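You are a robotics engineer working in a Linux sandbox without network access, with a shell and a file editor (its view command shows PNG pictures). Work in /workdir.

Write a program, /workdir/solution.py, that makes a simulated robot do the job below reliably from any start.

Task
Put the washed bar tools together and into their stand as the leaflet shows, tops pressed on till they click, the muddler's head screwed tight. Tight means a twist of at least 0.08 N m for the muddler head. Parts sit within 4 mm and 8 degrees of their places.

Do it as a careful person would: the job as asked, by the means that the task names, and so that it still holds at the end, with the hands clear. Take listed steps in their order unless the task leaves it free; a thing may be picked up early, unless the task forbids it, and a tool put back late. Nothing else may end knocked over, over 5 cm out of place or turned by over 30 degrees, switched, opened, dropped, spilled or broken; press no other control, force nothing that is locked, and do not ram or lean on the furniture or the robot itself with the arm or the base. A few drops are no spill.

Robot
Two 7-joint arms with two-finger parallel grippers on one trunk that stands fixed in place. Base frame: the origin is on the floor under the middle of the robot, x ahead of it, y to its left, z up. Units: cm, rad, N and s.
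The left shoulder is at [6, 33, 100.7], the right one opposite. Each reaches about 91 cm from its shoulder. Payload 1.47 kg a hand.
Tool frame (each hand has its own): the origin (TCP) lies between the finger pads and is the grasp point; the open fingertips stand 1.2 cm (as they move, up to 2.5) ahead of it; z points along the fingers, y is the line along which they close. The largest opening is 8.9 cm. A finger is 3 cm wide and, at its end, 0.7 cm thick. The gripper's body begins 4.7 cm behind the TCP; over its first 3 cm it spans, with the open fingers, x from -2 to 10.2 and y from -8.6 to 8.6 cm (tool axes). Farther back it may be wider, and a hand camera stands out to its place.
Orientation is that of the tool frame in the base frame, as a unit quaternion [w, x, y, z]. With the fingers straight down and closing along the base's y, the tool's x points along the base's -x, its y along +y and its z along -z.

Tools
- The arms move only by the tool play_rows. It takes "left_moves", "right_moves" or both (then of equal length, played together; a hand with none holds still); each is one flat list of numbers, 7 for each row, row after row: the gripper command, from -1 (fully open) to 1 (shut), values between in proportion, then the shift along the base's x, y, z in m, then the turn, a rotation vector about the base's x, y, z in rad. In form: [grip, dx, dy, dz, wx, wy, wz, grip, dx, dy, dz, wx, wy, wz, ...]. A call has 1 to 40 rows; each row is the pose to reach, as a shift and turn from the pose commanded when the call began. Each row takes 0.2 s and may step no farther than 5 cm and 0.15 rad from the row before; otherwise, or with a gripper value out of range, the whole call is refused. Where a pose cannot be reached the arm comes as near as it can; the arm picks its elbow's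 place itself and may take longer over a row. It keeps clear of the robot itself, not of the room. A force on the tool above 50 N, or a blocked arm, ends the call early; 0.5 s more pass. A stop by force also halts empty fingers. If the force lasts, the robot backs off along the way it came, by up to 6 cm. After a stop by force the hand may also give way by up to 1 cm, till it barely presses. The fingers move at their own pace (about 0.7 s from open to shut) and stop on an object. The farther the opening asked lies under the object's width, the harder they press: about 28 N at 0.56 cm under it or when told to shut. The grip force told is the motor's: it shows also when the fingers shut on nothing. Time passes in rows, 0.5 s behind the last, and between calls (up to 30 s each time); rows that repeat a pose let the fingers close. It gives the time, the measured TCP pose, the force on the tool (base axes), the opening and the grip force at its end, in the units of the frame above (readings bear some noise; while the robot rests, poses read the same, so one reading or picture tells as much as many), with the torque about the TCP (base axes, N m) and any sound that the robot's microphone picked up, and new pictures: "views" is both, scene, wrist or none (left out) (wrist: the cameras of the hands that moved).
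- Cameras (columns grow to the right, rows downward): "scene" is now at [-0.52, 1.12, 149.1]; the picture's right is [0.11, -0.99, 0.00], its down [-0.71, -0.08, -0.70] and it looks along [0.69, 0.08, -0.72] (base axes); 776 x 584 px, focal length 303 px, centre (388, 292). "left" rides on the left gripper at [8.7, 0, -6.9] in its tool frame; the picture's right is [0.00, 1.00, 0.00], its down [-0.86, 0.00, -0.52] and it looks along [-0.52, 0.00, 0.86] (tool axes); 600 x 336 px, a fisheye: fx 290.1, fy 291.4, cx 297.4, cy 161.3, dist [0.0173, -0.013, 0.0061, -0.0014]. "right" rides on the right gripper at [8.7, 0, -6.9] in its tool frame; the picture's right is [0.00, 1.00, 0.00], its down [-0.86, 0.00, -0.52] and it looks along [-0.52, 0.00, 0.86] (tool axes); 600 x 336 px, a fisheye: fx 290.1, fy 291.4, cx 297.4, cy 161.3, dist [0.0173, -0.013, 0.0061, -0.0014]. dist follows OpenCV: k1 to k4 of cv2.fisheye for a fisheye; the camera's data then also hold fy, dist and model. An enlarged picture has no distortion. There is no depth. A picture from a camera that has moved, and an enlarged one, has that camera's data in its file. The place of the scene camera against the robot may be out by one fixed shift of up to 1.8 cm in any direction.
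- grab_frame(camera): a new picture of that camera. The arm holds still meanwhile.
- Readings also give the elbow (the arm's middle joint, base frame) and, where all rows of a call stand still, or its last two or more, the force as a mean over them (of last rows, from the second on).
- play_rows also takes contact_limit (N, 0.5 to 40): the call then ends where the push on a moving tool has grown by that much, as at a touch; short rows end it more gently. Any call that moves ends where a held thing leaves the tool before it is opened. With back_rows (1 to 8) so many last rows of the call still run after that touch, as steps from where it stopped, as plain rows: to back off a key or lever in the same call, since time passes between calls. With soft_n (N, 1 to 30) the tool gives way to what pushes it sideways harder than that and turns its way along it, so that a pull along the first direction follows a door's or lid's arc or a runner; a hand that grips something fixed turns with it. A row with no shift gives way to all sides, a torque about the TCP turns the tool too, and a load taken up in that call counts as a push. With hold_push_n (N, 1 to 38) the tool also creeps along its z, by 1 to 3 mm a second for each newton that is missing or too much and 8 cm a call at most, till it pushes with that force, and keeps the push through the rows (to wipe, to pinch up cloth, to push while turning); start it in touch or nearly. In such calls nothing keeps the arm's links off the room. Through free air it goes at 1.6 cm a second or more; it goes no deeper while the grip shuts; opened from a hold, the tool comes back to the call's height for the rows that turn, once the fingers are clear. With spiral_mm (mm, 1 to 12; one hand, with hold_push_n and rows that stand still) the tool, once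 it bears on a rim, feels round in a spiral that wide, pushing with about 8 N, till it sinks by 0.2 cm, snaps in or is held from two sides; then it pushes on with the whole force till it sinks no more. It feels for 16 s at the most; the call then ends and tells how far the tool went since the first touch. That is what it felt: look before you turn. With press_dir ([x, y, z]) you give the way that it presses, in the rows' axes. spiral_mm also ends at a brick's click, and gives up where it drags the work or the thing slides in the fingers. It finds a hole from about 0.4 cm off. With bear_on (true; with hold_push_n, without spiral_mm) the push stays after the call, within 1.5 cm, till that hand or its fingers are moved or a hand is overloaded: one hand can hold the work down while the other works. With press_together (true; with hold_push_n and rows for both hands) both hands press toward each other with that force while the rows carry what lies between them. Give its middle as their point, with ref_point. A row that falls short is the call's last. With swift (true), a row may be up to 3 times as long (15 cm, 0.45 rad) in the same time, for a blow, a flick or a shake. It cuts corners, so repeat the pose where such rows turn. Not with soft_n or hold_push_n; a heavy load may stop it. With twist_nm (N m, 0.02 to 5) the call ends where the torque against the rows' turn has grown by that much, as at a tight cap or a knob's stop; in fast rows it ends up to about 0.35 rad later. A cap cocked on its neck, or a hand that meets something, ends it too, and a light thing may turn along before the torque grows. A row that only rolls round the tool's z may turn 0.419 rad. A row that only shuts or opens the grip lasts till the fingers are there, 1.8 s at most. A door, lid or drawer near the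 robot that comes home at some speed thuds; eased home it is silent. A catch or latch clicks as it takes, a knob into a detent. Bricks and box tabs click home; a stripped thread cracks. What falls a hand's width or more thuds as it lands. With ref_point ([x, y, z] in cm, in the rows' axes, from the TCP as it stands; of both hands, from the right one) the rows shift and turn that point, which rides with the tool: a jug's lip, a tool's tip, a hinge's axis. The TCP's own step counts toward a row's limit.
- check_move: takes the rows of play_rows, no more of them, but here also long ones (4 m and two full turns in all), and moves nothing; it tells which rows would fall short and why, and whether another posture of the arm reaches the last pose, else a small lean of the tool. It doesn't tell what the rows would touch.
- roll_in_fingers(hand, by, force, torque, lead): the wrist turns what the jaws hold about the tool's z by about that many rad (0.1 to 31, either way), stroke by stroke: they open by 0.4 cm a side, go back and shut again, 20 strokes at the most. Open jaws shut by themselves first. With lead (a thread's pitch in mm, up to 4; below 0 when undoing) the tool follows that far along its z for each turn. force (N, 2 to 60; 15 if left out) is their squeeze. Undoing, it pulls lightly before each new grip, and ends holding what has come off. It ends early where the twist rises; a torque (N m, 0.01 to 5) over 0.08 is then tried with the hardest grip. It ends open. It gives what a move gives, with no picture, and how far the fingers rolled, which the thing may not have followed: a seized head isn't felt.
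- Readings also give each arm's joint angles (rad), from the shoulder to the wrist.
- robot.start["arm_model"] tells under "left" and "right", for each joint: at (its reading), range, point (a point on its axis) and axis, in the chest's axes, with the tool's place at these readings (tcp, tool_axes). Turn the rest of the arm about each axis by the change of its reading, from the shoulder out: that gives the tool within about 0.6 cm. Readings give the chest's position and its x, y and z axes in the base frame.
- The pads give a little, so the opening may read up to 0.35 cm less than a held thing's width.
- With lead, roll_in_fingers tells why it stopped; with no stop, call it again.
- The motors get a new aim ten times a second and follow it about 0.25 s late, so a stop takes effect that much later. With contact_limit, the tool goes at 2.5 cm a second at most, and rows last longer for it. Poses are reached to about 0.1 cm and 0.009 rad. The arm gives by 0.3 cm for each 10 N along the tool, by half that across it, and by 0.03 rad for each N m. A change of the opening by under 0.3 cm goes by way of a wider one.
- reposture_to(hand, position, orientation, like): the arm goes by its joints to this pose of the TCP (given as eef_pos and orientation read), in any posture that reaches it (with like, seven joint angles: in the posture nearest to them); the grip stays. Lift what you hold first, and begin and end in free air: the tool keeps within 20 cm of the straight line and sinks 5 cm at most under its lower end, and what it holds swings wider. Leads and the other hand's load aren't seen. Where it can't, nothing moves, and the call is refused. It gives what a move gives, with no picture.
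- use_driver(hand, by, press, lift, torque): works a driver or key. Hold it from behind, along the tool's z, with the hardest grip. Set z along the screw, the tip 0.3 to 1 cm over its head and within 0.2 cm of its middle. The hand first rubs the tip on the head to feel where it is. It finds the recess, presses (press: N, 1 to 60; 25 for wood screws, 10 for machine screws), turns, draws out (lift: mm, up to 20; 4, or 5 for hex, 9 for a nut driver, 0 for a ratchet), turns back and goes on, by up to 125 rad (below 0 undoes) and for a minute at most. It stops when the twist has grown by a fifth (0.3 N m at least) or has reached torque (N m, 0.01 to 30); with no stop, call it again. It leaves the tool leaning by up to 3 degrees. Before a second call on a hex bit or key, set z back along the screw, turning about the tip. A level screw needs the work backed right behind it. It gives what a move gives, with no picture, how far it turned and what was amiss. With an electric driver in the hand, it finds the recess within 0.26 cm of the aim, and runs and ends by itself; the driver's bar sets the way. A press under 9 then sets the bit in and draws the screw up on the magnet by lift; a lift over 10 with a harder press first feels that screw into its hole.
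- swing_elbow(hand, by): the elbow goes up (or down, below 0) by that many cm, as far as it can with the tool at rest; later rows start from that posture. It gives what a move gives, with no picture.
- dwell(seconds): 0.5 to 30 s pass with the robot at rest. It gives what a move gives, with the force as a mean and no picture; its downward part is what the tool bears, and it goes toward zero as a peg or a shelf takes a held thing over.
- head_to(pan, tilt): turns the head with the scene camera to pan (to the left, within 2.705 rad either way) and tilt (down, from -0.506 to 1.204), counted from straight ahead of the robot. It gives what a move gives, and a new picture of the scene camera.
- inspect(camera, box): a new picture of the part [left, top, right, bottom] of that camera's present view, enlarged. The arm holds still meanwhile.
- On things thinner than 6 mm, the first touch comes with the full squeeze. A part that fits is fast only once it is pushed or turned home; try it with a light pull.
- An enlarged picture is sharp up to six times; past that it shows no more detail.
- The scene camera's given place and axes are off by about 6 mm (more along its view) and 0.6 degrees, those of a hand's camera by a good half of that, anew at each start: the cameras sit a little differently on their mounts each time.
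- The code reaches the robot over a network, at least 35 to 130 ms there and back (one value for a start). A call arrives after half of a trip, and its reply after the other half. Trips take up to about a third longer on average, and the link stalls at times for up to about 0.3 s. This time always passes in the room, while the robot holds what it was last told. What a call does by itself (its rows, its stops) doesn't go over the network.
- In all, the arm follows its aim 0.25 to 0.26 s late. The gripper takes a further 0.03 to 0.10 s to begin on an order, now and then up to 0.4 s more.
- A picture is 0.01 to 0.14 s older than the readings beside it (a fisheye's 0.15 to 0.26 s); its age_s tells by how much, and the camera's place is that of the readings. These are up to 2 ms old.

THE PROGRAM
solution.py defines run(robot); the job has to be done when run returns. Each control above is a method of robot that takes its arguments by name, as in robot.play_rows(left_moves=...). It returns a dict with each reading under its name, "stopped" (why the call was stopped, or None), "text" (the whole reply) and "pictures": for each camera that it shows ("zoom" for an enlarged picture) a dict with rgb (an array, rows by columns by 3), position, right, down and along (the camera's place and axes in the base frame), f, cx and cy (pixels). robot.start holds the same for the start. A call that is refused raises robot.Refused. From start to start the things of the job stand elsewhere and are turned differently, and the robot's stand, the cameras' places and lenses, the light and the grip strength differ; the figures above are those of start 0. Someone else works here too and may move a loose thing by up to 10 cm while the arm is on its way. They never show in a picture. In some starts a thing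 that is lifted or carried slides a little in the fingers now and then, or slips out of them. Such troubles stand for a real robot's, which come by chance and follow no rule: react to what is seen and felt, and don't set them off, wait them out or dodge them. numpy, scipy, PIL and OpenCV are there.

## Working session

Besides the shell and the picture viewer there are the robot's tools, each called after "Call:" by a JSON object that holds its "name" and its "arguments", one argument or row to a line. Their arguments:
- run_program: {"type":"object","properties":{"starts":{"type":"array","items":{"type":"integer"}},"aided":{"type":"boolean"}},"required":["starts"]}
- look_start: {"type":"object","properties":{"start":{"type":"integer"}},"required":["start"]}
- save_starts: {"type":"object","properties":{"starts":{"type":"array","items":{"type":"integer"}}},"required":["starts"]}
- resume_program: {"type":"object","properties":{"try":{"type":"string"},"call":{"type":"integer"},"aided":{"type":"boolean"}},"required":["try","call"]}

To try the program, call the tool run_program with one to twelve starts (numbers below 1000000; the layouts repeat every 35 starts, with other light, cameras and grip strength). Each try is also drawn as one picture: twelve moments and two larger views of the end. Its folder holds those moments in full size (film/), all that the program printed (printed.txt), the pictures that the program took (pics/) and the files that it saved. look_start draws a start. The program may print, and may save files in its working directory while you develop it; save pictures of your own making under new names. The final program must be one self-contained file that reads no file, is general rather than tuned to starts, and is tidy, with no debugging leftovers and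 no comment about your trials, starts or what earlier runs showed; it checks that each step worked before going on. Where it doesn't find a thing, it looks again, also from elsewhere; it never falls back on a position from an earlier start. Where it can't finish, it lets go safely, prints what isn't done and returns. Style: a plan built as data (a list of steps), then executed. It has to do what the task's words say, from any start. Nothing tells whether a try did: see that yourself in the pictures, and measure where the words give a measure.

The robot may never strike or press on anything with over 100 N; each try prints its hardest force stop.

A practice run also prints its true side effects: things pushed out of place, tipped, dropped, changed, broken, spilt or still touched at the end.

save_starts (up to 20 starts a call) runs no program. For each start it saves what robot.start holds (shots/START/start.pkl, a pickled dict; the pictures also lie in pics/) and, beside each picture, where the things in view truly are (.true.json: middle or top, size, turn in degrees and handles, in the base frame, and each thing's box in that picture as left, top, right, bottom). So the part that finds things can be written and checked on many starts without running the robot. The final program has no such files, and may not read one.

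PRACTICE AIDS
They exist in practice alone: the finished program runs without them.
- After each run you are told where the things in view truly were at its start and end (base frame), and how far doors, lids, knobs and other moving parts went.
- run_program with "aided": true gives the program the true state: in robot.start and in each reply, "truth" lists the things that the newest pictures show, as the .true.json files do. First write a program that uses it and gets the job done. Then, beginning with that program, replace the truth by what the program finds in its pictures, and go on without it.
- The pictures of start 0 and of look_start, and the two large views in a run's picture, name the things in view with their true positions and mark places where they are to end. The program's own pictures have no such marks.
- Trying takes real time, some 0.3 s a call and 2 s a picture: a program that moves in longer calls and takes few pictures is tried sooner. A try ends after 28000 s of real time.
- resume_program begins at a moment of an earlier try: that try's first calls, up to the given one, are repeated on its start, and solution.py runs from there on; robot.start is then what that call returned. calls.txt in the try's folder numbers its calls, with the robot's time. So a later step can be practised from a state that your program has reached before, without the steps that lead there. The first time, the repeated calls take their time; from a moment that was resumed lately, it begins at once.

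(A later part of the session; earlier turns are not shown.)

```bash
cd /workdir/dev/src; cat p5*.py
```

```text
# --------------------------------------------------------------------------
# Keeping track of where things are
# --------------------------------------------------------------------------

LOOSE = ('body', 'top', 'cap', 'bottle', 'handle', 'head', 'reamer', 'large thimble', 'small thimble')
RACKED = ('stirrer 1', 'stirrer 2', 'julep', 'pourer', 'pick 1', 'pick 2', 'pick 3', 'pick 4')
# Other things that may stand near, with the corners of the part of the counter to search, from the stand.
LEFT, BACK, RIGHT = ((-22, 20), (20, 55)), ((10, -30), (36, 35)), ((-22, -68), (22, -38))
BYSTANDERS = {'red syrup': LEFT, 'green syrup': LEFT, 'carafe': BACK, 'kettle': BACK, 'cup 1': RIGHT, 'cup 2': RIGHT}
# Parts that go on other parts: the host, the height of the part's foot on it, and how deep the two overlap.
MOUNTS = {'top': ('body', 8.9, 0.9), 'cap': ('top', 3.7, 1.45), 'pourer': ('bottle', 8.3, 1.3),
          'head': ('handle', 12.9, 0.9)}
WORK_AREA = (np.array([-22.0, -44.0]), np.array([22.0, 44.0]))
SLENDER = ('pick', 'stirrer', 'julep')
GOOD, LIKELY, DOUBTFUL = 0.65, 0.5, 0.33


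class Goal(namedtuple('Goal', 'base point depth')):
    """Where a part's foot is to rest: a point of its base (None for the counter), that deep under the rim."""

    @property
    def pose(self):
        if not self.base:
            return Pose(self.point)
        return Pose(self.base.pose.apply(self.point), about_z(self.base.pose.yaw))

    @property
    def host(self):
        return self.base if self.base and isinstance(self.base.shape, Turned) else None


class Eyes:
    """The three cameras."""

    def __init__(self, link, hands):
        self.link, self.hands = link, {hand.name: hand for hand in hands}
        self.cameras = {'scene': Camera('scene', 1.5), **{name: Camera(name, 0.4) for name in self.hands}}
        self.plain = {name: self._view(name, picture) for name, picture in link.readings['pictures'].items()}
        self.on_tool = {name: hand.pose.inverse() @ self.plain[name].stated for name, hand in self.hands.items()}

    def _view(self, name, picture):
        limbs = [(hand.pose, gripper(hand.gap), 0.03 if hand.name == name else 0.3) for hand in self.hands.values()]
        limbs += [(Pose(), hand.arm.limbs(hand.joints), 1.0) for hand in self.hands.values() if hand.name != name]
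        return View(picture, self.cameras[name], limbs)

    def turn_head(self, pan, tilt):
        self.plain['scene'] = self._view('scene', self.link.call('head_to', pan=pan, tilt=tilt)['pictures']['scene'])
        return self.plain['scene']

    def steady(self):
        self.link.call('dwell', seconds=0.5)

    def whole(self, name):
        return self._view(name, self.link.call('grab_frame', camera=name)['pictures'][name])

    def part(self, name, frame):
        reply = self.link.call('inspect', camera=name, box=[int(x) for x in frame])
        return self._view(name, reply['pictures']['zoom'])

    def zoom(self, name, points):
        """An enlarged picture that takes in the points."""
        plain = self.plain[name]
        place = self.hands[name].pose @ self.on_tool[name] if name in self.hands else plain.stated
        uv = np.clip(plain.project(points, place @ plain.camera.mount), 0, plain.size)
        size = np.clip(np.ptp(uv, axis=0) + 10, 120, plain.size)
        corner = np.clip((uv.min(0) + uv.max(0) - size) / 2, 0, plain.size - size)
        return self.part(name, (*corner, *(corner + size)))

    def aim_at(self, hand, point, heading, pitch, height):
        """The tool pose at this height from which the hand's camera sees the point above the fingers."""
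        camera = Pose(R=attitude(heading, pitch)) @ self.on_tool[hand.name]
        ray = camera.R @ [0, -0.15, 1]
        return Pose(point + ray * (height + camera.p[2] - point[2]) / ray[2] - camera.p, attitude(heading, pitch))


def corners(low, high):
    return np.array(list(itertools.product(*zip(low, high))), float)


def around(point, reach):
    return point + corners([-reach] * 3, [reach] * 3)


def lattice(low, high, step):
    """The middles of level square tiles that cover a rectangle."""
    counts = np.maximum(1, np.ceil((high - low) / step))
    xs, ys = ((a + b) / 2 + step * (np.arange(n) - (n - 1) / 2) for a, b, n in zip(low, high, counts))
    return [np.array([x, y]) for x in xs for y in ys]


class World:
    """All things, and how they are found and followed in the pictures."""

    def __init__(self, hands):
        self.hands = hands
        self.things = {name: Thing(name) for name in ('stand', 'rack', *LOOSE, *RACKED, *BYSTANDERS)}
        self.stand, self.rack = self['stand'], self['rack']

    def __getitem__(self, name):
        return self.things[name]

    def known(self, *but):
        return [thing for thing in self.things.values() if thing.pose and thing not in but]

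    def missing(self):
        """The things of the job that are not found, and any other that was seen before and has gone."""
        return [thing for thing in self.things.values()
                if not thing.pose and (thing.name not in BYSTANDERS or thing.last_pose)]

    def area(self, margin=0.0):
        return self.stand.pose.p[:2] + WORK_AREA[0] - margin, self.stand.pose.p[:2] + WORK_AREA[1] + margin

    def goal(self, thing):
        """Where a part is to end."""
        if thing.name in MOUNTS:
            host, height, depth = MOUNTS[thing.name]
            return Goal(self[host], height * UP, depth)
        return Goal(self.stand, self.stand.shape.seat(thing.name, HOLE_DEPTH), HOLE_DEPTH)

    def rack_seat(self, thing):
        depth = MOUNTS[thing.name][2] if thing.name in MOUNTS else HOLE_DEPTH
        return Goal(self.rack, self.rack.shape.seat(thing.name, depth), depth)

    def homes(self, thing):
        """The seats in which a part may be found."""
        goals = [self.goal(thing)] if thing.name in LOOSE + RACKED else []
        goals += [self.rack_seat(thing)] if thing.name in RACKED else []
        return [goal for goal in goals if goal.base.pose]

    def in_place(self, thing):
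        goal = self.goal(thing)
        if not (thing.pose and goal.base.pose) or (goal.host and not self.in_place(goal.host)):
            return False
        off = thing.pose.p - goal.pose.p
        return (norm(level(off)) < 0.35 and -0.7 < off[2] < 0.35 and thing.pose.tilt < 7
                and (not thing.shape.blade or abs(wrapped(thing.pose.yaw - goal.pose.yaw, 180)) < 7))

    def sunk(self, thing):
        """How far a thing must rise to come out of whatever it stands in."""
        foot = thing.pose.p
        rims = [other.cloud()[:, 2].max() for other in self.known(thing)
                if other.pose.p[2] < foot[2] + HOLE_DEPTH + 1 and (
                    other.shape.solid.distance(other.pose.local(foot[None]))[0] < 0 if isinstance(other.shape, Block)
                    else other.pose.p[2] < foot[2] - 1 and norm(level(foot - other.pose.p)) < 1)]
        return max(0, max(rims, default=0) - foot[2])

    def refit(self, thing, views, pose=None, reaches=(0.35, 0.2, 0.1, 0.06)):
        """Fit a thing that rests at about this pose, with the freedom that its support leaves it."""
        pose, others, slender = pose or thing.pose, self.known(thing), thing.kind in SLENDER
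        if isinstance(thing.shape, Block):
            doubt = (1, 1, 0, 0, 0, 0.1)
        elif pose.tilt > 12:
            doubt = (1, 1, 0.15, 0.1, 0.1, 0.3)
        elif pose.p[2] < COUNTER + 0.3:
            doubt = (1, 1, 0, 0, 0, 0)
        elif slender:
            doubt = (0.1, 0.1, 0, 0.05, 0.05, 0.3 if thing.shape.blade else 0)
        else:
            doubt = (0.15, 0.15, 0, 0.01, 0.01, 0)
        best = fit(thing.shape, pose, views, doubt, reaches, others)
        if slender and pose.tilt < 12 and best.score < GOOD:
            pivot = pose.apply(HOLE_DEPTH / 2 * UP)
            upright = Pose(pivot - HOLE_DEPTH / 2 * UP, about_z(pose.yaw))
            leaning = [upright.turned(turn(0.055 * way), pivot) for way in circle(0, 1)]
            best = best_of([best, *(fit(thing.shape, start, views, doubt, reaches, others) for start in leaning)])
        return best

    def move_block(self, block, pose):
        """Note a block's new pose; what stands in it goes along."""
        held, change = [hand.load for hand in self.hands], pose @ block.pose.inverse()
        riders = [thing for thing in self.known(block, *held) if not thing.on_counter()
                  and block.shape.solid.distance(block.pose.local(thing.pose.at_height(COUNTER + 1).p[None]))[0] < 0]
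        for thing in (block, *riders):
            thing.pose = change @ thing.pose

    def follow_block(self, block, view):
        """Refit a block in a close view."""
        found = fit(block.shape, block.pose, [view], (0.2, 0.2, 0, 0, 0, 0.01), (0.3, 0.15, 0.06), self.known(block))
        if found.score > LIKELY:
            self.move_block(block, found.pose)

    def refit_load(self, hand, views):
        """Find how the load sits in the fingers, where it may have slid or swung."""
        thing, tool = hand.load, hand.pose
        pose = tool @ hand.hold
        pinch = pose.apply(pose.local(tool.apply([0, 0, 1.5]))[2] * UP)
        across = unit(np.cross(tool.R[:, 1], pose.axis))
        frame = Pose(pinch, np.column_stack([across, np.cross(pose.axis, across), pose.axis]))

        def attempt(slide, swing, play=0.5):
            start = frame @ Pose(slide * UP, about_y(swing)) @ frame.inverse() @ pose
            doubt = (0.5, 0.1, play, 0.03, 0.2 if thing.kind in SLENDER else 0.4 * play + 0.01,
                     0.4 if thing.shape.blade else 0)
            return fit(thing.shape, start, views, doubt, (0.3, 0.15, 0.08, 0.05), self.known(thing), frame)

        unmoved, best = attempt(0, 0, play=0.01), attempt(0, 0)
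        for enough, slides, swings in ((GOOD, (0, -0.4), (0, -5, 5)), (LIKELY, (0.4, 0, -0.5, -1), fan(6, 4))):
            if max(best.score, unmoved.score) < enough:
                best = best_of([best, *(attempt(*start) for start in itertools.product(slides, swings))])
        if best.score < unmoved.score + 0.04:
            best = unmoved
        if best.score > DOUBTFUL:
            hand.hold, thing.pose = tool.inverse() @ best.pose, best.pose

    def shows(self, thing, view):
        """Whether enough of a thing is in view to tell if it is there."""
        others = self.known(thing)
        blocks = [other for other in others if isinstance(other.shape, Block)]
        edges = thing.pose.apply(thing.shape.edges(thing.pose.local(view.pose.p), 0.4)[0])
        above_holes = np.all([block.shape.solid.distance(block.pose.local(edges)) > 0 for block in blocks], 0)
        seen = view.clear(edges[above_holes], others)
        return len(seen) and seen.mean() > 0.55 and len(view.outline(thing.shape, thing.pose, others)[0]) > 25

    def check(self, things, views):
        """Follow those of the things that should show in the views; returns the ones that are not there."""
        gone = []
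        for thing in things:
            telling = [view for view in views if not thing.faint and self.shows(thing, view)]
            if telling and max(likeness(thing.shape, thing.pose, [v], self.known(thing)) for v in telling) < DOUBTFUL:
                best = best_of(self.refit(thing, [view]) for view in telling)
                if best.score < DOUBTFUL:
                    gone.append(thing)
                elif best.score > LIKELY and thing.on_counter():
                    thing.pose = best.pose
        return gone

    def on_counter(self):
        held = [hand.load for hand in self.hands]
        return [thing for thing in self.known(*held) if thing.on_counter()]

    def collides(self, thing, pose):
        cloud = pose.apply(thing.shape.skin)
        return any((other.shape.depth(other.pose.local(cloud)) > 0.3).mean() > 0.03
                   or norm(pose.apply(thing.shape.centre) - other.middle) < 1.5 for other in self.known(thing))

    def assign(self, guesses, views):
        """Give things their places, surest first. guesses is a list of (thing, pose)."""
        fits = [(thing, self.refit(thing, views, pose, (0.4, 0.2, 0.1))) for thing, pose in guesses]
        for thing, found in sorted(fits, key=lambda f: -f[1].score):
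            stayed = bool(thing.last_pose) and norm(found.pose.p - thing.last_pose.p) < 0.6
            enough = DOUBTFUL if stayed or (thing.name in BYSTANDERS and not thing.last_pose) else LIKELY
            if not thing.pose and found.score > enough and not self.collides(thing, found.pose):
                thing.pose, thing.faint = found.pose, stayed

    def search_area(self, thing):
        """The corners of the part of the counter where a missing thing may be."""
        low, high = self.area()
        if not thing.last_pose:
            return low, high
        near = thing.last_pose.p[:2] - 14, thing.last_pose.p[:2] + 14
        return near if thing.name in BYSTANDERS else (np.minimum(low, near[0]), np.maximum(high, near[1]))

    def standing_guesses(self, thing, views, low, high):
        """Where within a rectangle a thing may stand on the counter, as judged from each view."""
        guesses = []
        for view in views:
            close = view.camera.name != 'scene'
            tile = 4 if close else max(7, 2 * thing.shape.radius)
            poses = [Pose([*xy, COUNTER]) for xy in lattice(low, high, tile)
                     if not close or norm(xy - view.pose.p[:2]) < 15]
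            guesses += proposals(thing.shape, poses, tile / 2, [view], self.known(), 1 if close else 2)
        return [(thing, pose) for pose in guesses]

    def find_block(self, block, views, low, high):
        """The pose of a block within a rectangle, or None."""
        poses = [Pose([*xy, COUNTER + block.shape.height], about_z(yaw))
                 for xy in lattice(low, high, 10) for yaw in fan(3, 5)]
        best = best_of(self.refit(block, views, pose, (0.8, 0.4, 0.2))
                       for pose in proposals(block.shape, poses, 5, views, self.known(block), 3))
        return best.pose if best.score > 0.4 else None
```

```bash
cd /workdir/dev/src; cat p6*.py
```

```text
# --------------------------------------------------------------------------
# Planning grips and paths that touch nothing else
# --------------------------------------------------------------------------

# For each kind: heights of the fingers' lowest corner over its foot, and leans of the tool, best first.
GRIPS = {
    'body': ((6.5, 7.6), (30, 20, 40)), 'top': ((3.85,), (25, 15, 35)), 'cap': ((0.5,), (25, 15, 35)),
    'bottle': ((7.7,), (30, 20, 40)), 'pourer': ((1.55,), (20, 28, 12, 36)), 'handle': ((9, 10.4), (30, 20, 40)),
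    'head': ((0.7,), (22, 30, 14, 38)), 'reamer': ((7.3,), (30, 20, 40)), 'large thimble': ((4, 4.8), (30, 20, 40)),
    'small thimble': ((3.6,), (30, 20, 40)), 'pick': ((6.7, 5.9), (33, 25, 40, 17)),
    'stirrer': ((9.4, 8), (33, 25, 40)), 'julep': ((3.8,), (46, 54, 60)),
}
# Boxes in the stand's frame that are taken to be full of other things.
BEYOND_WORK_AREA = Boxes([box([-23, 44, -5], [40, 99, 4]), box([-23, -99, -5], [40, -46, 4]),
                          box([17, -99, -5], [40, -39, 32]), box([31, -99, -5], [60, 99, 60])])
# Heights on the handle and leans of the tool for holding it while its head is screwed on.
HOLDS = ((7.6, 88), (8.4, 88), (6.8, 82))
ROOMY, AMPLE, TIGHT = 1.6, 1.2, 0.45
CRUISE = 97.0
LIFT = 1.6

Grip = namedtuple('Grip', 'tool width')
Way = namedtuple('Way', 'hand tool hover opening posture room merit arc', defaults=[0])
Transfer = namedtuple('Transfer', 'grip pick place')


def corner_grip(shape, height, pitch):
    """A grip on the part's flanks, as the tool's pose in the part's frame and the width held."""
    R = attitude(0, pitch)
    span = height + np.linspace(0.1, min(4.5, 3 / np.sin(np.radians(pitch))), 20)
    width = round(2 * float(shape.radius_at(span).max()), 2)
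    return Grip(Pose([-0.4, 0, height] - R @ [-FINGER_HALF_WIDTH, 0, fingertip(width)], R), width)


def cross_grip(shape, height, pitch, depth):
    """A grip across the part, whose axis passes that deep between the fingers."""
    R = attitude(0, pitch)
    width = round(2 * float(shape.radius_at(height + np.linspace(-1.4, 1.4, 15)).max()), 2)
    return Grip(Pose(height * UP - R @ [0, 0, fingertip(width) - depth], R), width)


def grips(thing):
    """The grips on a thing, best first; for one with a blade, also from several sides."""
    plain = [corner_grip(thing.shape, height, pitch) for height, pitch in itertools.product(*GRIPS[thing.kind])]
    return [Grip(Pose(R=about_z(side)) @ grip.tool, grip.width)
            for grip in plain for side in (fan(6, 11) if thing.shape.blade else [0])]


def spun(pose, degrees):
    return pose @ Pose(R=about_z(degrees))


def lowest(tool, gap):
    return (gripper(gap).skin @ tool.R[2]).min() + tool.p[2]


def at_cruise(tool, gap):
    """The pose, lifted if need be till the gripper is above all loose things."""
    return tool + max(0, CRUISE - lowest(tool, gap)) * UP


def parked(hand):
    return Pose([38, hand.side * 48, 114], attitude(-hand.side * 10, 30))


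def clearance(points, tool, gap, limit=ROOMY):
    """The distance from the gripper to the nearest of the points, up to the limit."""
    shape, (x, y, z) = gripper(gap), tool.R.T @ points.T - (tool.p @ tool.R)[:, None]
    low, high = shape.bounds[0] - limit, shape.bounds[1] + limit
    near = (z > low[2]) & (z < high[2]) & (y > low[1]) & (y < high[1]) & (x > low[0]) & (x < high[0])
    return shape.distance(np.c_[x[near], y[near], z[near]]).min(initial=limit)


class Space:
    """Everything that a hand must keep clear of; the fingers may come close to the host of their part."""

    def __init__(self, world, *ignored, host=None, extra=()):
        things = world.known(*ignored)
        self.stand = world.stand.pose
        self.host = host.cloud() if host else np.zeros((0, 3))
        self.blocks = [thing for thing in things if isinstance(thing.shape, Block)]
        clouds = [thing.cloud() for thing in things if thing not in self.blocks and thing is not host]
        clouds += [thing.pose.apply(thing.shape.skin + 2 * thing.shape.skin_normals)
                   for thing in things if thing.kind in ('carafe', 'kettle')]
        self.points = np.vstack([*clouds, *extra, np.zeros((1, 3))])
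        self.tree = cKDTree(self.points)

    def over_surfaces(self, points):
        """How far each point is from the counter and the blocks."""
        return np.min([points[:, 2] - COUNTER,
                       *(block.shape.solid.distance(block.pose.local(points)) for block in self.blocks)], 0)

    def room(self, tool, gap, limit=ROOMY):
        """The gripper's clearance, up to the limit; the fingertips may all but touch a support."""
        shape = gripper(gap)
        skin = tool.apply(shape.skin)
        low = skin[:, 2] < COUNTER + 7
        surfaces = self.over_surfaces(skin[low])
        surfaces[(shape.skin[low, 2] > -1) & (surfaces > 0.12)] += AMPLE
        beyond = BEYOND_WORK_AREA.distance(self.stand.local(skin[::9])) + TIGHT
        return min(clearance(self.points, tool, gap, limit), surfaces.min(initial=limit), beyond.min())

    def room_for_part(self, shape, pose, limit=ROOMY):
        return min(self.tree.query(pose.apply(shape.skin[::2]), distance_upper_bound=limit)[0].min(), limit)

    def room_for_arm(self, hand, posture):
        limbs = hand.arm.limbs(posture)
        over_counter = limbs.skin[self.stand.local(limbs.skin)[:, 0] > WORK_AREA[0][0] - 2]
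        return min(limbs.distance(self.points[::3]).min(), over_counter[:, 2].min(initial=np.inf) - COUNTER)


class Planner:
    def __init__(self, world):
        self.world = world

    def posture(self, hand, tool):
        """An easy posture for a pose of the tool, or None."""
        seeds = [EASY_POSTURE + [-np.radians(hand.heading_to(tool.p)), 0, 0, 0, 0, 0, roll] for roll in (0, 2, -2)]
        if tool.axis[2] > -0.3:
            seeds = [LEVEL_POSTURE * [hand.side, 1, hand.side, 1, hand.side, 1, hand.side]]
        elif tool.R[2, 0] > 0.15 and tool.axis[0] > 0:
            seeds = seeds[:1]
        for seed in seeds:
            q = hand.arm.solve(tool, seed, 30)
            if q is not None and hand.arm.easy(q):
                return q
        return None

    def way(self, hand, thing, pose, grip, space, lift):
        """The roomiest way for the hand to come to, or leave, a grip on the thing at this pose, or None."""
        tool = pose @ grip.tool
        room = min(space.room(tool + z * UP, grip.width) for z in np.linspace(0, lift, int(lift / 1.7) + 2))
        posture = self.posture(hand, tool) if room >= TIGHT else None
        if posture is None or space.room_for_arm(hand, posture) < 1:
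            return None
        cloud, ahead = np.vstack([pose.apply(thing.shape.skin), space.host]), unit(level(tool.axis))
        back = (cloud @ ahead).min() - (tool.apply([FINGER_HALF_WIDTH, 0, 2.55]) @ ahead) - 1.2
        exits = [UP * (cloud[:, 2].max() + 1.2 - lowest(tool, grip.width))] if tool.axis[2] < -0.3 else []
        if tool.axis @ ahead > 0.3:
            exits += [tool.axis * back / (tool.axis @ ahead), ahead * back]
        strain = 0.12 * (np.abs(posture - EASY_POSTURE)[[2, 4, 6]].sum() + 2 * max(0, 1.1 - posture[3]))
        strain += 0.3 * (abs(posture[5]) < 0.12)
        best = None
        for rank, (shift, slack) in enumerate(itertools.product(exits, (1.8, 1.2))):
            opening, hover, free = min(round(grip.width + slack, 2), FULL_GAP), tool + shift, room
            needed = max(TIGHT, best.merit + strain + 0.05 * rank if best else 0)
            for p in [tool, *polyline([tool, hover, hover + 3 * UP], 1.3)]:
                if free >= needed:
                    free = min(free, space.room(p, opening)) if clearance(cloud, p, opening, 0.3) >= 0.2 else 0
            if free >= needed and hand.arm.follow(posture, polyline([tool, hover, at_cruise(hover, opening) + UP], 3)):
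                best = Way(hand, tool, hover, opening, posture, free, free - 0.05 * rank - strain)
        return best

    def best_way(self, hand, thing, pose, grip, space, lift, heading=None):
        """The best way to a grip, or None; a round part may be taken from any side."""
        poses = [pose]
        if not thing.shape.blade:
            wanted = about_z(hand.heading_to(pose.p) if heading is None else heading) @ [1, 0, -3]
            natural = bearing(wanted @ pose.R) - bearing(grip.tool.axis)
            poses = [spun(pose, natural + by) for by in fan(15, 6)]
        bounds = [space.room(p @ grip.tool, min(round(grip.width + 1.2, 2), FULL_GAP)) for p in poses]
        best = None
        for bound, pose in sorted(zip(bounds, poses), key=lambda pair: -round(pair[0], 1)):
            if bound < TIGHT or (best and best.room > bound - 0.15):
                break
            way = self.way(hand, thing, pose, grip, space, lift)
            if way and (not best or way.merit > best.merit):
                best = way
        return best

    def transfer(self, thing, goal, ignored=()):
        """The best hand, grip and ways to take a thing and bring it to the goal, or None."""
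        space, whole = Space(self.world, thing, *ignored, host=goal.host), Space(self.world, thing, *ignored)
        lift, drop = self.world.sunk(thing) + LIFT, goal.depth + LIFT
        best, best_merit = None, -np.inf
        hands, choice = sorted(self.world.hands, key=lambda h: -h.side * (thing.pose.p[1] + goal.pose.p[1])), grips(thing)
        for (h, hand), (g, grip) in itertools.product(enumerate(hands), enumerate(choice)):
            place = self.best_way(hand, thing, goal.pose, grip, space, drop)
            pick = place and self.best_way(hand, thing, thing.pose, grip, whole, lift)
            if not pick:
                continue
            merit = min(pick.merit, place.merit) + 0.2 * (pick.merit + place.merit) - 0.2 * g / len(choice) - 0.05 * h
            if merit > best_merit and self.route(hand, pick.tool + lift * UP, pick.posture, place.tool + drop * UP,
                                                 grip.width, whole, (thing.shape, grip.tool.inverse()))[0]:
                best, best_merit = Transfer(grip, pick, place), merit
                if min(pick.room, place.room) >= AMPLE:
                    break
        return best

    def delivery(self, hand, goal, heading):
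        """The way to the goal for a load as it really sits in the fingers, and the path to above it."""
        thing, grip, drop = hand.load, Grip(hand.hold.inverse(), hand.gap), goal.depth + LIFT
        space, whole = Space(self.world, thing, host=goal.host), Space(self.world, thing)
        for by in (0, -30, 30):
            way = self.best_way(hand, thing, goal.pose, grip, space, drop, heading + by)
            path = way and self.route(hand, hand.aim, hand.joints, way.tool + drop * UP, grip.width, whole,
                                      (thing.shape, hand.hold))[0]
            if path:
                return way, path
        raise Trouble(f'there is no clear way on with the {thing.name}')

    def free_spots(self, thing, sweep):
        """Places on the counter for a thing, well clear of all else and of the gripper's sweep, nearest first."""
        space, (low, high) = Space(self.world, thing), self.world.area(-4)
        for xy in sorted(lattice(low, high, 2), key=lambda xy: norm(xy - thing.pose.p[:2])):
            pose = Pose([*xy, COUNTER])
            cloud = pose.apply(thing.shape.skin[::2])
            if (space.room_for_part(thing.shape, pose, 4) >= 4
                    and all(block.shape.solid.distance(block.pose.local(cloud)).min() > 2.5 for block in space.blocks)
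                    and all(clearance(cloud, tool, gap, 2.5) >= 2.5 for tool, gap in sweep)):
                yield pose.p

    def way_home(self, hand, start, posture, gap, extra=()):
        """A path for the empty hand up and back to where it can swing freely, and its posture there."""
        space = Space(self.world, extra=extra)
        for end in (parked(hand), Pose([self.world.stand.pose.p[0] - 14, hand.side * 28, 118], start.R)):
            path, last = self.route(hand, start, posture, end, gap, space)
            if path:
                return path, last
        return None, None

    def screwing(self, head, handle, ignored=()):
        """Ways for one hand to hold the handle from the front and for the other to turn the head, or None."""
        best, best_merit = None, -np.inf
        space = Space(self.world, handle, head, *ignored)
        for holder, turner in itertools.permutations(self.world.hands):
            holds = [self.way(holder, handle, spun(handle.pose, heading - handle.pose.yaw),
                              cross_grip(handle.shape, height, pitch, 1.2), space, 0)
                     for (height, pitch), heading in itertools.product(HOLDS, fan(8, 4))]
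            for hold in sorted(filter(None, holds), key=lambda way: -round(way.room, 1))[:6]:
                stroke = self.stroke(turner, head, handle, hold)
                merit = stroke and min(hold.room, stroke.room) + stroke.arc / 100
                if stroke and merit > best_merit:
                    best, best_merit = (hold, stroke), merit
                if best_merit > AMPLE + 0.7:
                    return best
        return best

    def stroke(self, hand, head, handle, hold):
        """The longest clockwise turn of the head that keeps clear of the holding hand, or None."""
        holder = hold.tool.apply(gripper(hold.opening).skin)
        space, best, best_merit = Space(self.world, head, host=handle, extra=[holder]), None, 0
        for grip in grips(head):
            start = None
            for heading in range(80, -81, -10):
                pose = spun(head.pose, heading - head.pose.yaw)
                tool = pose @ grip.tool
                free = min(space.room(tool + z * UP, grip.width + 1.2) for z in (0, -0.6))
                postures = start and free > 0.8 and hand.arm.follow(posture, [tool])
                if postures and angle < 90:
                    posture, angle, room = postures[-1], angle + 10, min(room, free)
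                    if angle >= 40 and angle + 40 * room > best_merit:
                        best, best_merit = start._replace(room=room, arc=angle), angle + 40 * room
                else:
                    start = free > 0.8 and self.way(hand, head, pose, grip, space, 0)
                    posture, angle, room = start and start.posture, 0, free
        return best

    def route(self, hand, start, posture, goal, gap, space, load=None):
        """The corners of a clear path that the arm can follow, and its last posture.

        A load, given as its shape and its pose in the tool frame, is kept low.
        """
        def clear(tool):
            if not load:
                return space.room(tool, gap, 3) > 2.5
            shape, part = load[0], tool @ load[1]
            return (space.room_for_part(shape, part) > 1.3 and space.over_surfaces(part.apply(shape.skin)).min() > 1.3
                    and space.room(tool, gap) > 1.5)

        floor = min(start.p[2], goal.p[2])
        if not load:
            floor = min(CRUISE + max(pose.p[2] - lowest(pose, gap) for pose in (start, goal)), 112)
        for height, pull in itertools.product(np.arange(floor, 122, 1.0), (0, 7, 14)):
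            a, b = (pose.at_height(max(height, pose.p[2])) for pose in (start, goal))
            middle = line(a, b, norm(b.p - a.p) / 1.99 + 1e-6, 9)[0] + [-pull, 0, 0]
            if pull and load and middle.p[0] < self.world.area()[0][0] + 6:
                continue
            across = [a, middle, b] if pull else [a, b]
            if all(clear(tool) for tool in [a, b, *polyline(across, 1.5)]):
                postures = hand.arm.follow(posture, polyline([start, *across, goal], 2.5))
                if postures and min(space.room_for_arm(hand, q) for q in postures[::3]) > 1:
                    return [*across, goal], postures[-1]
        return None, None
```

```bash
cd /workdir/dev/src; cat p7*.py p8*.py
```

```text
# --------------------------------------------------------------------------
# Looking around
# --------------------------------------------------------------------------

class Lookout:
    """Finds the things, and finds them again when they have moved."""

    def __init__(self, eyes, world):
        self.eyes, self.world = eyes, world

    def from_head(self):
        """Enlarged views of the two halves of the work area."""
        stand = self.world.stand.pose.p
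        return [self.eyes.zoom('scene', stand + corners([-22, low, -4], [20, low + 50, 8])) for low in (-4, -46)]

    def retire(self, hand):
        hand.move(hand.aim.at_height(max(110, hand.aim.p[2])))
        hand.swing(parked(hand), EASY_POSTURE)

    def from_above(self, hand, points):
        """Views straight down on each of the points."""
        views = []
        for point in points:
            R = attitude(hand.heading_to(point), 30)
            hand.move(Pose(point - R @ self.eyes.on_tool[hand.name].p, R).at_height(104))
            self.eyes.steady()
            views.append(self.eyes.whole(hand.name))
        return views

    def sweep(self, hand):
        """Views of the hand's half of the work area."""
        tour = ((-11, 29), (7, 29), (7, 9), (-11, 9))
        return self.from_above(hand, [self.world.stand.pose.p + [x, hand.side * y, 0] for x, y in tour])

    def around_stand(self, hand):
        """Enlarged views of the stand from three sides."""
        views, stand = [], self.world.stand
        for aside, pitch in ((-35, 35), (0, 48), (35, 35)):
            hand.move(self.eyes.aim_at(hand, stand.middle + 2 * UP, hand.heading_to(stand.middle) + aside, pitch, 102))
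            self.eyes.steady()
            views.append(self.eyes.part(hand.name, (150, 0, 450, 280)))
        return views

    def survey(self):
        """Find the stand, set the cameras right by it, and find everything else."""
        world, stand = self.world, self.world.stand
        for pan, tilt in ((0, 0.75), (0.3, 0.6), (-0.3, 0.9)):
            wide = self.eyes.turn_head(pan, tilt)
            stand.pose = world.find_block(stand, [wide], np.array([45, -25]), np.array([90, 25]))
            if stand.pose:
                break
        else:
            raise Trouble('the stand is not in sight')
        halves, above, close = self.from_head(), [], []
        for hand in world.hands:
            above += self.sweep(hand)
            close += self.around_stand(hand)
            self.retire(hand)
        calibrate([stand], close + halves, (2, 0.6, 0.25, 0.12, 0.06, 0.06))
        for name in BYSTANDERS:
            low, high = (stand.pose.p[:2] + corner for corner in BYSTANDERS[name])
            world.assign(world.standing_guesses(world[name], [wide], low, high), [wide, *halves])
        rack = world.find_block(world.rack, halves, *world.area()) or world.find_block(world.rack, above, *world.area())
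        if not rack:
            raise Trouble('the rack is not in sight')
        world.rack.pose = world.refit(world.rack, halves + above, rack).pose
        self.identify(halves + above)

    def identify(self, views):
        """Find the missing things in the views."""
        world = self.world
        head = [view for view in views if view.camera.name == 'scene']
        world.assign([(thing, goal.pose) for thing in world.missing() for goal in world.homes(thing)], views)
        for group in (head, [view for view in views if view not in head]):
            world.assign([guess for thing in world.missing() if thing.name not in RACKED
                          for guess in world.standing_guesses(thing, group, *world.search_area(thing))], views)

    def keep_track(self):
        """With both hands parked, check the whole scene, and search for what has gone."""
        world, views = self.world, self.from_head()
        for block in world.check([world.stand, world.rack], views):
            pose = world.find_block(block, views, *world.area())
            block.faint = not pose or norm(pose.p - block.pose.p) < 0.6
            if not block.faint:
                world.move_block(block, world.refit(block, views, pose).pose)
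        for thing in world.check(world.on_counter(), views):
            thing.lose()
        self.identify(views)
        for hand in world.hands:
            if world.missing():
                views += self.sweep(hand)
                self.retire(hand)
                self.identify(views)
        for thing in world.missing():
            if thing.name in BYSTANDERS:
                thing.pose, thing.faint = thing.last_pose, True

    def glance(self, hand):
        """Make sure that what the hand's camera shows of the counter is as it was."""
        self.eyes.steady()
        world = self.world
        gone = world.check([*world.on_counter(), world.stand, world.rack], [self.eyes.whole(hand.name)])
        for thing in gone:
            if thing.on_counter():
                thing.lose()
        if gone:
            raise Trouble('no longer in place: ' + ', '.join(thing.name for thing in gone))

    def close_ups(self, hand, points):
        """An enlarged view of the points from the hand, then one from the head, made to agree on the nearer block."""
        world = self.world
        block = min((world.stand, world.rack), key=lambda b: b.shape.solid.distance(b.pose.local(points)).min())
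        near = block.shape.solid.distance(block.pose.local(points)).min() < 1
        self.eyes.steady()
        view = self.eyes.zoom(hand.name, points)
        if near:
            world.follow_block(block, view)
        yield view
        view = self.eyes.zoom('scene', points)
        if near:
            register(view, block, world.known(block))
        yield view

    def confirm(self, hand, thing):
        """Look closely at a thing that rests under the hand, and note just where it is."""
        views = []
        for view in self.close_ups(hand, np.vstack([thing.cloud(), around(thing.pose.p, 3)])):
            views.append(view)
            found = self.world.refit(thing, views)
            if found.score > GOOD:
                break
        if found.score > DOUBTFUL:
            thing.pose = found.pose
        elif not thing.faint:
            thing.lose()
            raise Trouble(f'the {thing.name} is not where it was')

    def last_look(self):
        """Look at all that stands in the stand from two sides, and forget what is not there."""
        world, views = self.world, self.from_head()
        for hand in world.hands:
            hand.move(self.eyes.aim_at(hand, world.stand.middle + 6 * UP, hand.heading_to(world.stand.middle), 50, 112))
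            self.eyes.steady()
            views.append(self.eyes.zoom(hand.name, np.vstack([world.stand.cloud(), world.stand.cloud() + 14 * UP])))
            self.retire(hand)
        for thing in world.check([world[name] for name in LOOSE + RACKED if world.in_place(world[name])], views):
            thing.lose()


# --------------------------------------------------------------------------
# Handling the parts
# --------------------------------------------------------------------------

# Where to try a part's foot, from where the pictures put it.
TAPS = ((0, 0), (0, 0), (0.1, 0), (-0.1, 0), (0, 0.1), (0, -0.1), (0.15, 0.15), (-0.15, -0.15), (0.15, -0.15),
        (-0.15, 0.15))
PRESS_FORCES = (14, 20, 26)
THREAD_PITCH = 0.15
FULL_THREAD = 1080
SNUG_TORQUE, TIGHT_TORQUE = 0.15, 0.15


class Job:
    def __init__(self, robot):
        self.link = Link(robot)
        self.hands = [Hand(self.link, name) for name in ('left', 'right')]
        self.world = World(self.hands)
        self.eyes = Eyes(self.link, self.hands)
        self.lookout, self.planner = Lookout(self.eyes, self.world), Planner(self.world)
        self.fastened, self.screwed = set(), 0

    def begin(self):
        for hand in self.hands:
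            hand.swing(parked(hand), EASY_POSTURE)
        self.lookout.survey()

    def other_arm(self, hand):
        other = self.hands[hand is self.hands[0]]
        return [other.pose.apply(gripper(other.gap).skin), other.arm.limbs(other.joints).skin]

    def reach(self, way, thing):
        """Bring the open hand from its parking place round a thing; returns how the grip had to shift."""
        hand, planned = way.hand, thing.pose
        path, posture = self.planner.way_home(hand, way.hover, hand.arm.solve(way.hover, way.posture), way.opening,
                                              self.other_arm(hand))
        if not path:
            raise Trouble(f'there is no clear way to the {thing.name}')
        hand.swing(path[-1], posture)
        hand.away = True
        hand.move(*path[-2::-1], opening=way.opening)
        self.lookout.glance(hand)
        if hand.feel(way.hover.p - hand.aim.p, 4, 0.5):
            raise Trouble(f'the hand met something over the {thing.name}')
        self.lookout.confirm(hand, thing)
        self.lookout.glance(hand)
        pinch = planned.local(way.tool.apply([0, 0, 1.5]))[2] * UP
        shift = thing.pose.apply(pinch) - planned.apply(pinch)
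        if norm(shift) > max(0.3, way.room - 0.3):
            raise Trouble(f'the {thing.name} has moved')
        hand.move(way.hover + shift)
        hand.way_out = way.hover + shift
        if hand.feel(way.tool.p - way.hover.p, 4, 0.5):
            raise Trouble(f'the fingers met something on their way to the {thing.name}')
        hand.trim(np.zeros(3), way.tool.p + shift, 0.08)
        return shift

    def close_on(self, hand, thing, width):
        hand.grip(0)
        if not width - 0.45 < hand.gap < width + 0.3 or hand.gap < 0.12:
            raise Trouble(f'the fingers closed to {hand.gap} cm on the {thing.name}, which is {width} cm wide')

    def withdraw(self, hand):
        """Open the hand and draw it back from the part it was at."""
        if hand.way_out:
            hand.load = None
            hand.grip(hand.free_opening)
            way_out, hand.way_out = hand.way_out, None
            hand.move(way_out)

    def park(self, hand):
        self.withdraw(hand)
        if hand.away:
            path, _ = self.planner.way_home(hand, hand.aim, hand.joints, hand.gap, self.other_arm(hand))
            hand.move(*path or [at_cruise(hand.aim, hand.gap) + 10 * UP])
            hand.swing(parked(hand), EASY_POSTURE)
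            hand.away = False

    def fetch(self, thing, transfer):
        hand, lift = transfer.pick.hand, self.world.sunk(thing) + LIFT
        hand.free_opening = transfer.pick.opening
        hand.origin = next((home for home in self.world.homes(thing) if norm(home.pose.p - thing.pose.p) < 0.6),
                           Goal(None, thing.pose.at_height(COUNTER).p, 0))
        self.reach(transfer.pick, thing)
        self.close_on(hand, thing, transfer.grip.width)
        off_middle = hand.pose.local(thing.pose.apply(thing.pose.local(hand.pose.apply([0, 0, 1.5]))[2] * UP))[1]
        hand.take(thing, thing.pose + -off_middle * hand.pose.R[:, 1])
        if hand.feel(lift * UP, 10, 0.4):
            raise Trouble(f'the {thing.name} does not come free')
        hand.way_out = None

    def line_up(self, hand, goal, height, aside=(0, 0)):
        """Hold the load upright with its foot this high over the rim; returns how far it had to be moved."""
        part, place = hand.pose @ hand.hold, goal.pose
        R = turn(np.cross(part.axis, UP))
        if hand.load.shape.blade:
            R = about_z(wrapped(place.yaw - Pose(R=R @ part.R).yaw, 180)) @ R
        foot = place.p + [*aside, goal.depth + height]
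        hand.move(hand.aim.turned(R, part.p) + (foot - part.p))
        hand.trim(hand.hold.p, foot, 0.15 * height)
        return max(norm(level(foot - part.p)), norm(rotvec(R)) * 5)

    def sight(self, hand, goal):
        """Look at the load and at where it is to go."""
        thing = hand.load
        points = [thing.cloud(), around(goal.pose.p + goal.depth * UP, 3)]
        points += [around(goal.host.pose.p + 3 * UP, 3)] if goal.host else []
        views = list(self.lookout.close_ups(hand, np.vstack(points)))
        self.world.refit_load(hand, views)
        if goal.host:
            found = self.world.refit(goal.host, views, reaches=(0.15, 0.08, 0.05))
            if found.score > LIKELY:
                goal.host.pose = found.pose

    def short_of(self, hand, goal):
        return (hand.pose @ hand.hold).p[2] - goal.pose.p[2]

    def lower(self, hand, goal):
        """Let the load down till it meets something; True if it has passed the rim by then."""
        hand.feel(-(self.short_of(hand, goal) + 0.6) * UP, 3, 0.15)
        return self.short_of(hand, goal) < max(goal.depth - 0.45, 0.35)

    def press(self, hand, goal):
        """Press the load down till it clicks; True if it did."""
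        for force in PRESS_FORCES:
            if 'snap' not in self.link.sounds:
                hand.play([hand.aim] * 10, hold_push_n=force, press_dir=[0, 0, -1])
        hand.move(hand.aim + 0.03 * max(0, hand.reading('wrist_force')[2] - 2) * UP)
        return 'snap' in self.link.sounds and 'pop' not in self.link.sounds

    def deliver(self, hand, goal, heading, clicks=False):
        """Carry the load to its goal, seat it and let go of it."""
        thing = hand.load
        for aside in TAPS:
            for _ in range(3):
                way, path = self.planner.delivery(hand, goal, heading)
                if norm(way.tool.p + (goal.depth + LIFT) * UP - hand.aim.p) > 2:
                    hand.move(*path)
                self.line_up(hand, goal, 1.0)
                self.sight(hand, goal)
                if self.line_up(hand, goal, 1.0) < 0.35:
                    break
            heading = bearing(way.tool.axis)
            self.line_up(hand, goal, 0.3, aside)
            self.link.sounds.clear()
            if self.lower(hand, goal):
                if clicks:
                    seated = self.press(hand, goal)
                else:
                    if self.short_of(hand, goal) > 0.25:
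                        hand.feel(-(self.short_of(hand, goal) + 0.3) * UP, 7, 0.15)
                    seated = self.short_of(hand, goal) < 0.6
                if seated:
                    break
            hand.feel((goal.depth + LIFT - self.short_of(hand, goal)) * UP, 12, 0.3)
        else:
            raise Trouble(f'the {thing.name} does not go in')
        thing.pose, thing.faint = thing.pose.at_height(goal.pose.p[2]), False
        hand.free_opening, hand.way_out = way.opening, hand.aim + (way.hover.p - way.tool.p)
        self.withdraw(hand)
        self.lookout.confirm(hand, thing)

    def make_room(self, plan, *busy):
        """Make a plan with plan(ignored things); where loose parts are in its way, move them aside first."""
        found = plan(())
        if found:
            return found
        waiting = [thing for thing in self.world.known(*busy) if thing.name in LOOSE and thing.on_counter()]
        ways = [way for way in plan(waiting) or () if isinstance(way, Way)]
        sweep = [(tool, way.opening) for way in ways
                 for tool in [way.tool, *polyline([way.tool, way.hover, at_cruise(way.hover, way.opening)], 1.5)]]
        for thing in waiting:
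            if any(clearance(thing.cloud(), tool, gap) < AMPLE for tool, gap in sweep):
                self.set_aside(thing, sweep)
        found = plan(())
        if not found:
            raise Trouble(f'no grip on the {busy[0].name} keeps clear of the other things')
        return found

    def set_aside(self, thing, sweep):
        for spot in self.planner.free_spots(thing, sweep):
            goal = Goal(None, spot, 0)
            transfer = self.planner.transfer(thing, goal)
            if transfer:
                self.fetch(thing, transfer)
                self.deliver(transfer.pick.hand, goal, bearing(transfer.place.tool.axis))
                self.park(transfer.pick.hand)
                return

    def put(self, thing, clicks=False):
        goal = self.world.goal(thing)
        if goal.host and not self.world.in_place(goal.host):
            raise Trouble(f'the {goal.host.name} is not in its place')
        transfer = self.make_room(lambda ignored: self.planner.transfer(thing, goal, ignored), thing)
        self.fetch(thing, transfer)
        self.deliver(transfer.pick.hand, goal, bearing(transfer.place.tool.axis), clicks)

    def press_on(self, thing):
        self.put(thing, clicks=True)
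        self.fastened.add(thing)

    def twist(self, head):
        """The torque (N m) round the head's axis that the two hands work against each other."""
        self.eyes.steady()
        return np.mean([abs(hand.reading('torque')[2]
                            + np.cross(hand.pose.p - head.pose.p, hand.reading('wrist_force'))[2] / 100)
                        for hand in self.hands])

    def tighten(self, hand, head):
        """Turn on by small steps; True once the twist is there."""
        for _ in range(10):
            if self.twist(head) >= TIGHT_TORQUE:
                return True
            hand.play([hand.aim.turned(about_z(-angle), head.pose.p) for angle in (1, 2)])
        return False

    def screw(self, head):
        """Hold the handle with one hand, and turn its head with the other till it is tight."""
        if not self.world.in_place(head):
            raise Trouble('it is not on its handle')
        handle, width = self.world.goal(head).host, 2 * head.shape.radius
        hold, way = self.make_room(lambda ignored: self.planner.screwing(head, handle, ignored), head, handle)
        holder, turner = hold.hand, way.hand
        holder.free_opening, turner.free_opening = hold.opening, way.opening
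        self.reach(hold, handle)
        self.close_on(holder, handle, 2 * handle.shape.radius)
        start = way.tool + self.reach(way, head)
        arc = [start.turned(about_z(-angle), head.pose.p) + -angle / 360 * THREAD_PITCH * UP
               for angle in np.linspace(0, way.arc, int(way.arc / 7) + 2)]
        for _ in range(int(2 * FULL_THREAD / way.arc)):
            self.close_on(turner, head, width)
            stiff = turner.play(arc[1:], twist_nm=SNUG_TORQUE)
            if stiff and self.screwed > FULL_THREAD / 4 and self.tighten(turner, head):
                self.fastened.add(head)
                head.pose = head.pose + -FULL_THREAD / 360 * THREAD_PITCH * UP
                return
            back = [pose for pose in arc[::-1] if wrapped(pose.yaw - turner.aim.yaw) > 0]
            if stiff and self.screwed <= FULL_THREAD / 4:
                turner.play(back)  # It has started askew: undo this stroke.
                back = []
            self.screwed += way.arc
            turner.grip(width + 0.9)
            turner.play(back)
        raise Trouble('it does not get tight')

    def put_back(self, hand):
        if hand.load and not hand.way_out:
            self.deliver(hand, hand.origin, bearing(hand.pose.axis))

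    def let_go(self, hand):
        """Let a load that has no place down on what is under it."""
        if hand.load and not hand.way_out:
            thing, hand.way_out = hand.load, hand.aim
            hand.feel((COUNTER - thing.cloud()[:, 2].min() - 0.5) * UP, 2, 0.3)
            hand.load = None
            thing.lose()

    def tidy_up(self):
        """Put back whatever is still held, and park the hands."""
        for hand in sorted(self.hands, key=lambda hand: -hand.pose.p[2]):
            for action in (self.put_back, self.let_go, self.park):
                try:
                    action(hand)
                except Trouble as trouble:
                    print(trouble)
            self.park(hand)


# --------------------------------------------------------------------------
# The plan
# --------------------------------------------------------------------------

Step = namedtuple('Step', 'action part')
PLAN = [
    Step(Job.put, 'body'),
    Step(Job.press_on, 'top'),
    Step(Job.press_on, 'cap'),
    Step(Job.put, 'stirrer 2'),
    Step(Job.put, 'julep'),
    Step(Job.put, 'stirrer 1'),
    Step(Job.put, 'reamer'),
    Step(Job.put, 'handle'),
    Step(Job.put, 'bottle'),
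    Step(Job.press_on, 'pourer'),
    Step(Job.put, 'head'),
    Step(Job.screw, 'head'),
    Step(Job.put, 'large thimble'),
    Step(Job.put, 'small thimble'),
    Step(Job.put, 'pick 1'),
    Step(Job.put, 'pick 2'),
    Step(Job.put, 'pick 3'),
    Step(Job.put, 'pick 4'),
]
ATTEMPTS, ROUNDS = 5, 2


def is_done(job, step):
    thing = job.world[step.part]
    return job.world.in_place(thing) and (step.action is Job.put or thing in job.fastened)


def attempt(job, step):
    thing = job.world[step.part]
    try:
        if not thing.pose:
            raise Trouble(f'the {thing.name} is not in sight')
        step.action(job, thing)
    except Trouble as trouble:
        print(f'{step.part}: {trouble}')
    job.tidy_up()
    job.lookout.keep_track()


def run(robot):
    job = Job(robot)
    try:
        job.begin()
        for _ in range(ROUNDS):
            for step in PLAN:
                for _ in range(ATTEMPTS):
                    if not is_done(job, step):
                        attempt(job, step)
            job.lookout.last_look()
            if job.world.missing():
                job.lookout.keep_track()
            if all(is_done(job, step) for step in PLAN):
                break
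    except Trouble as trouble:
        print(f'stopped: {trouble}')
    undone = [f'{step.action.__name__} {step.part}' for step in PLAN if not is_done(job, step)]
    print('not done: ' + ', '.join(undone) if undone else 'all done')
```

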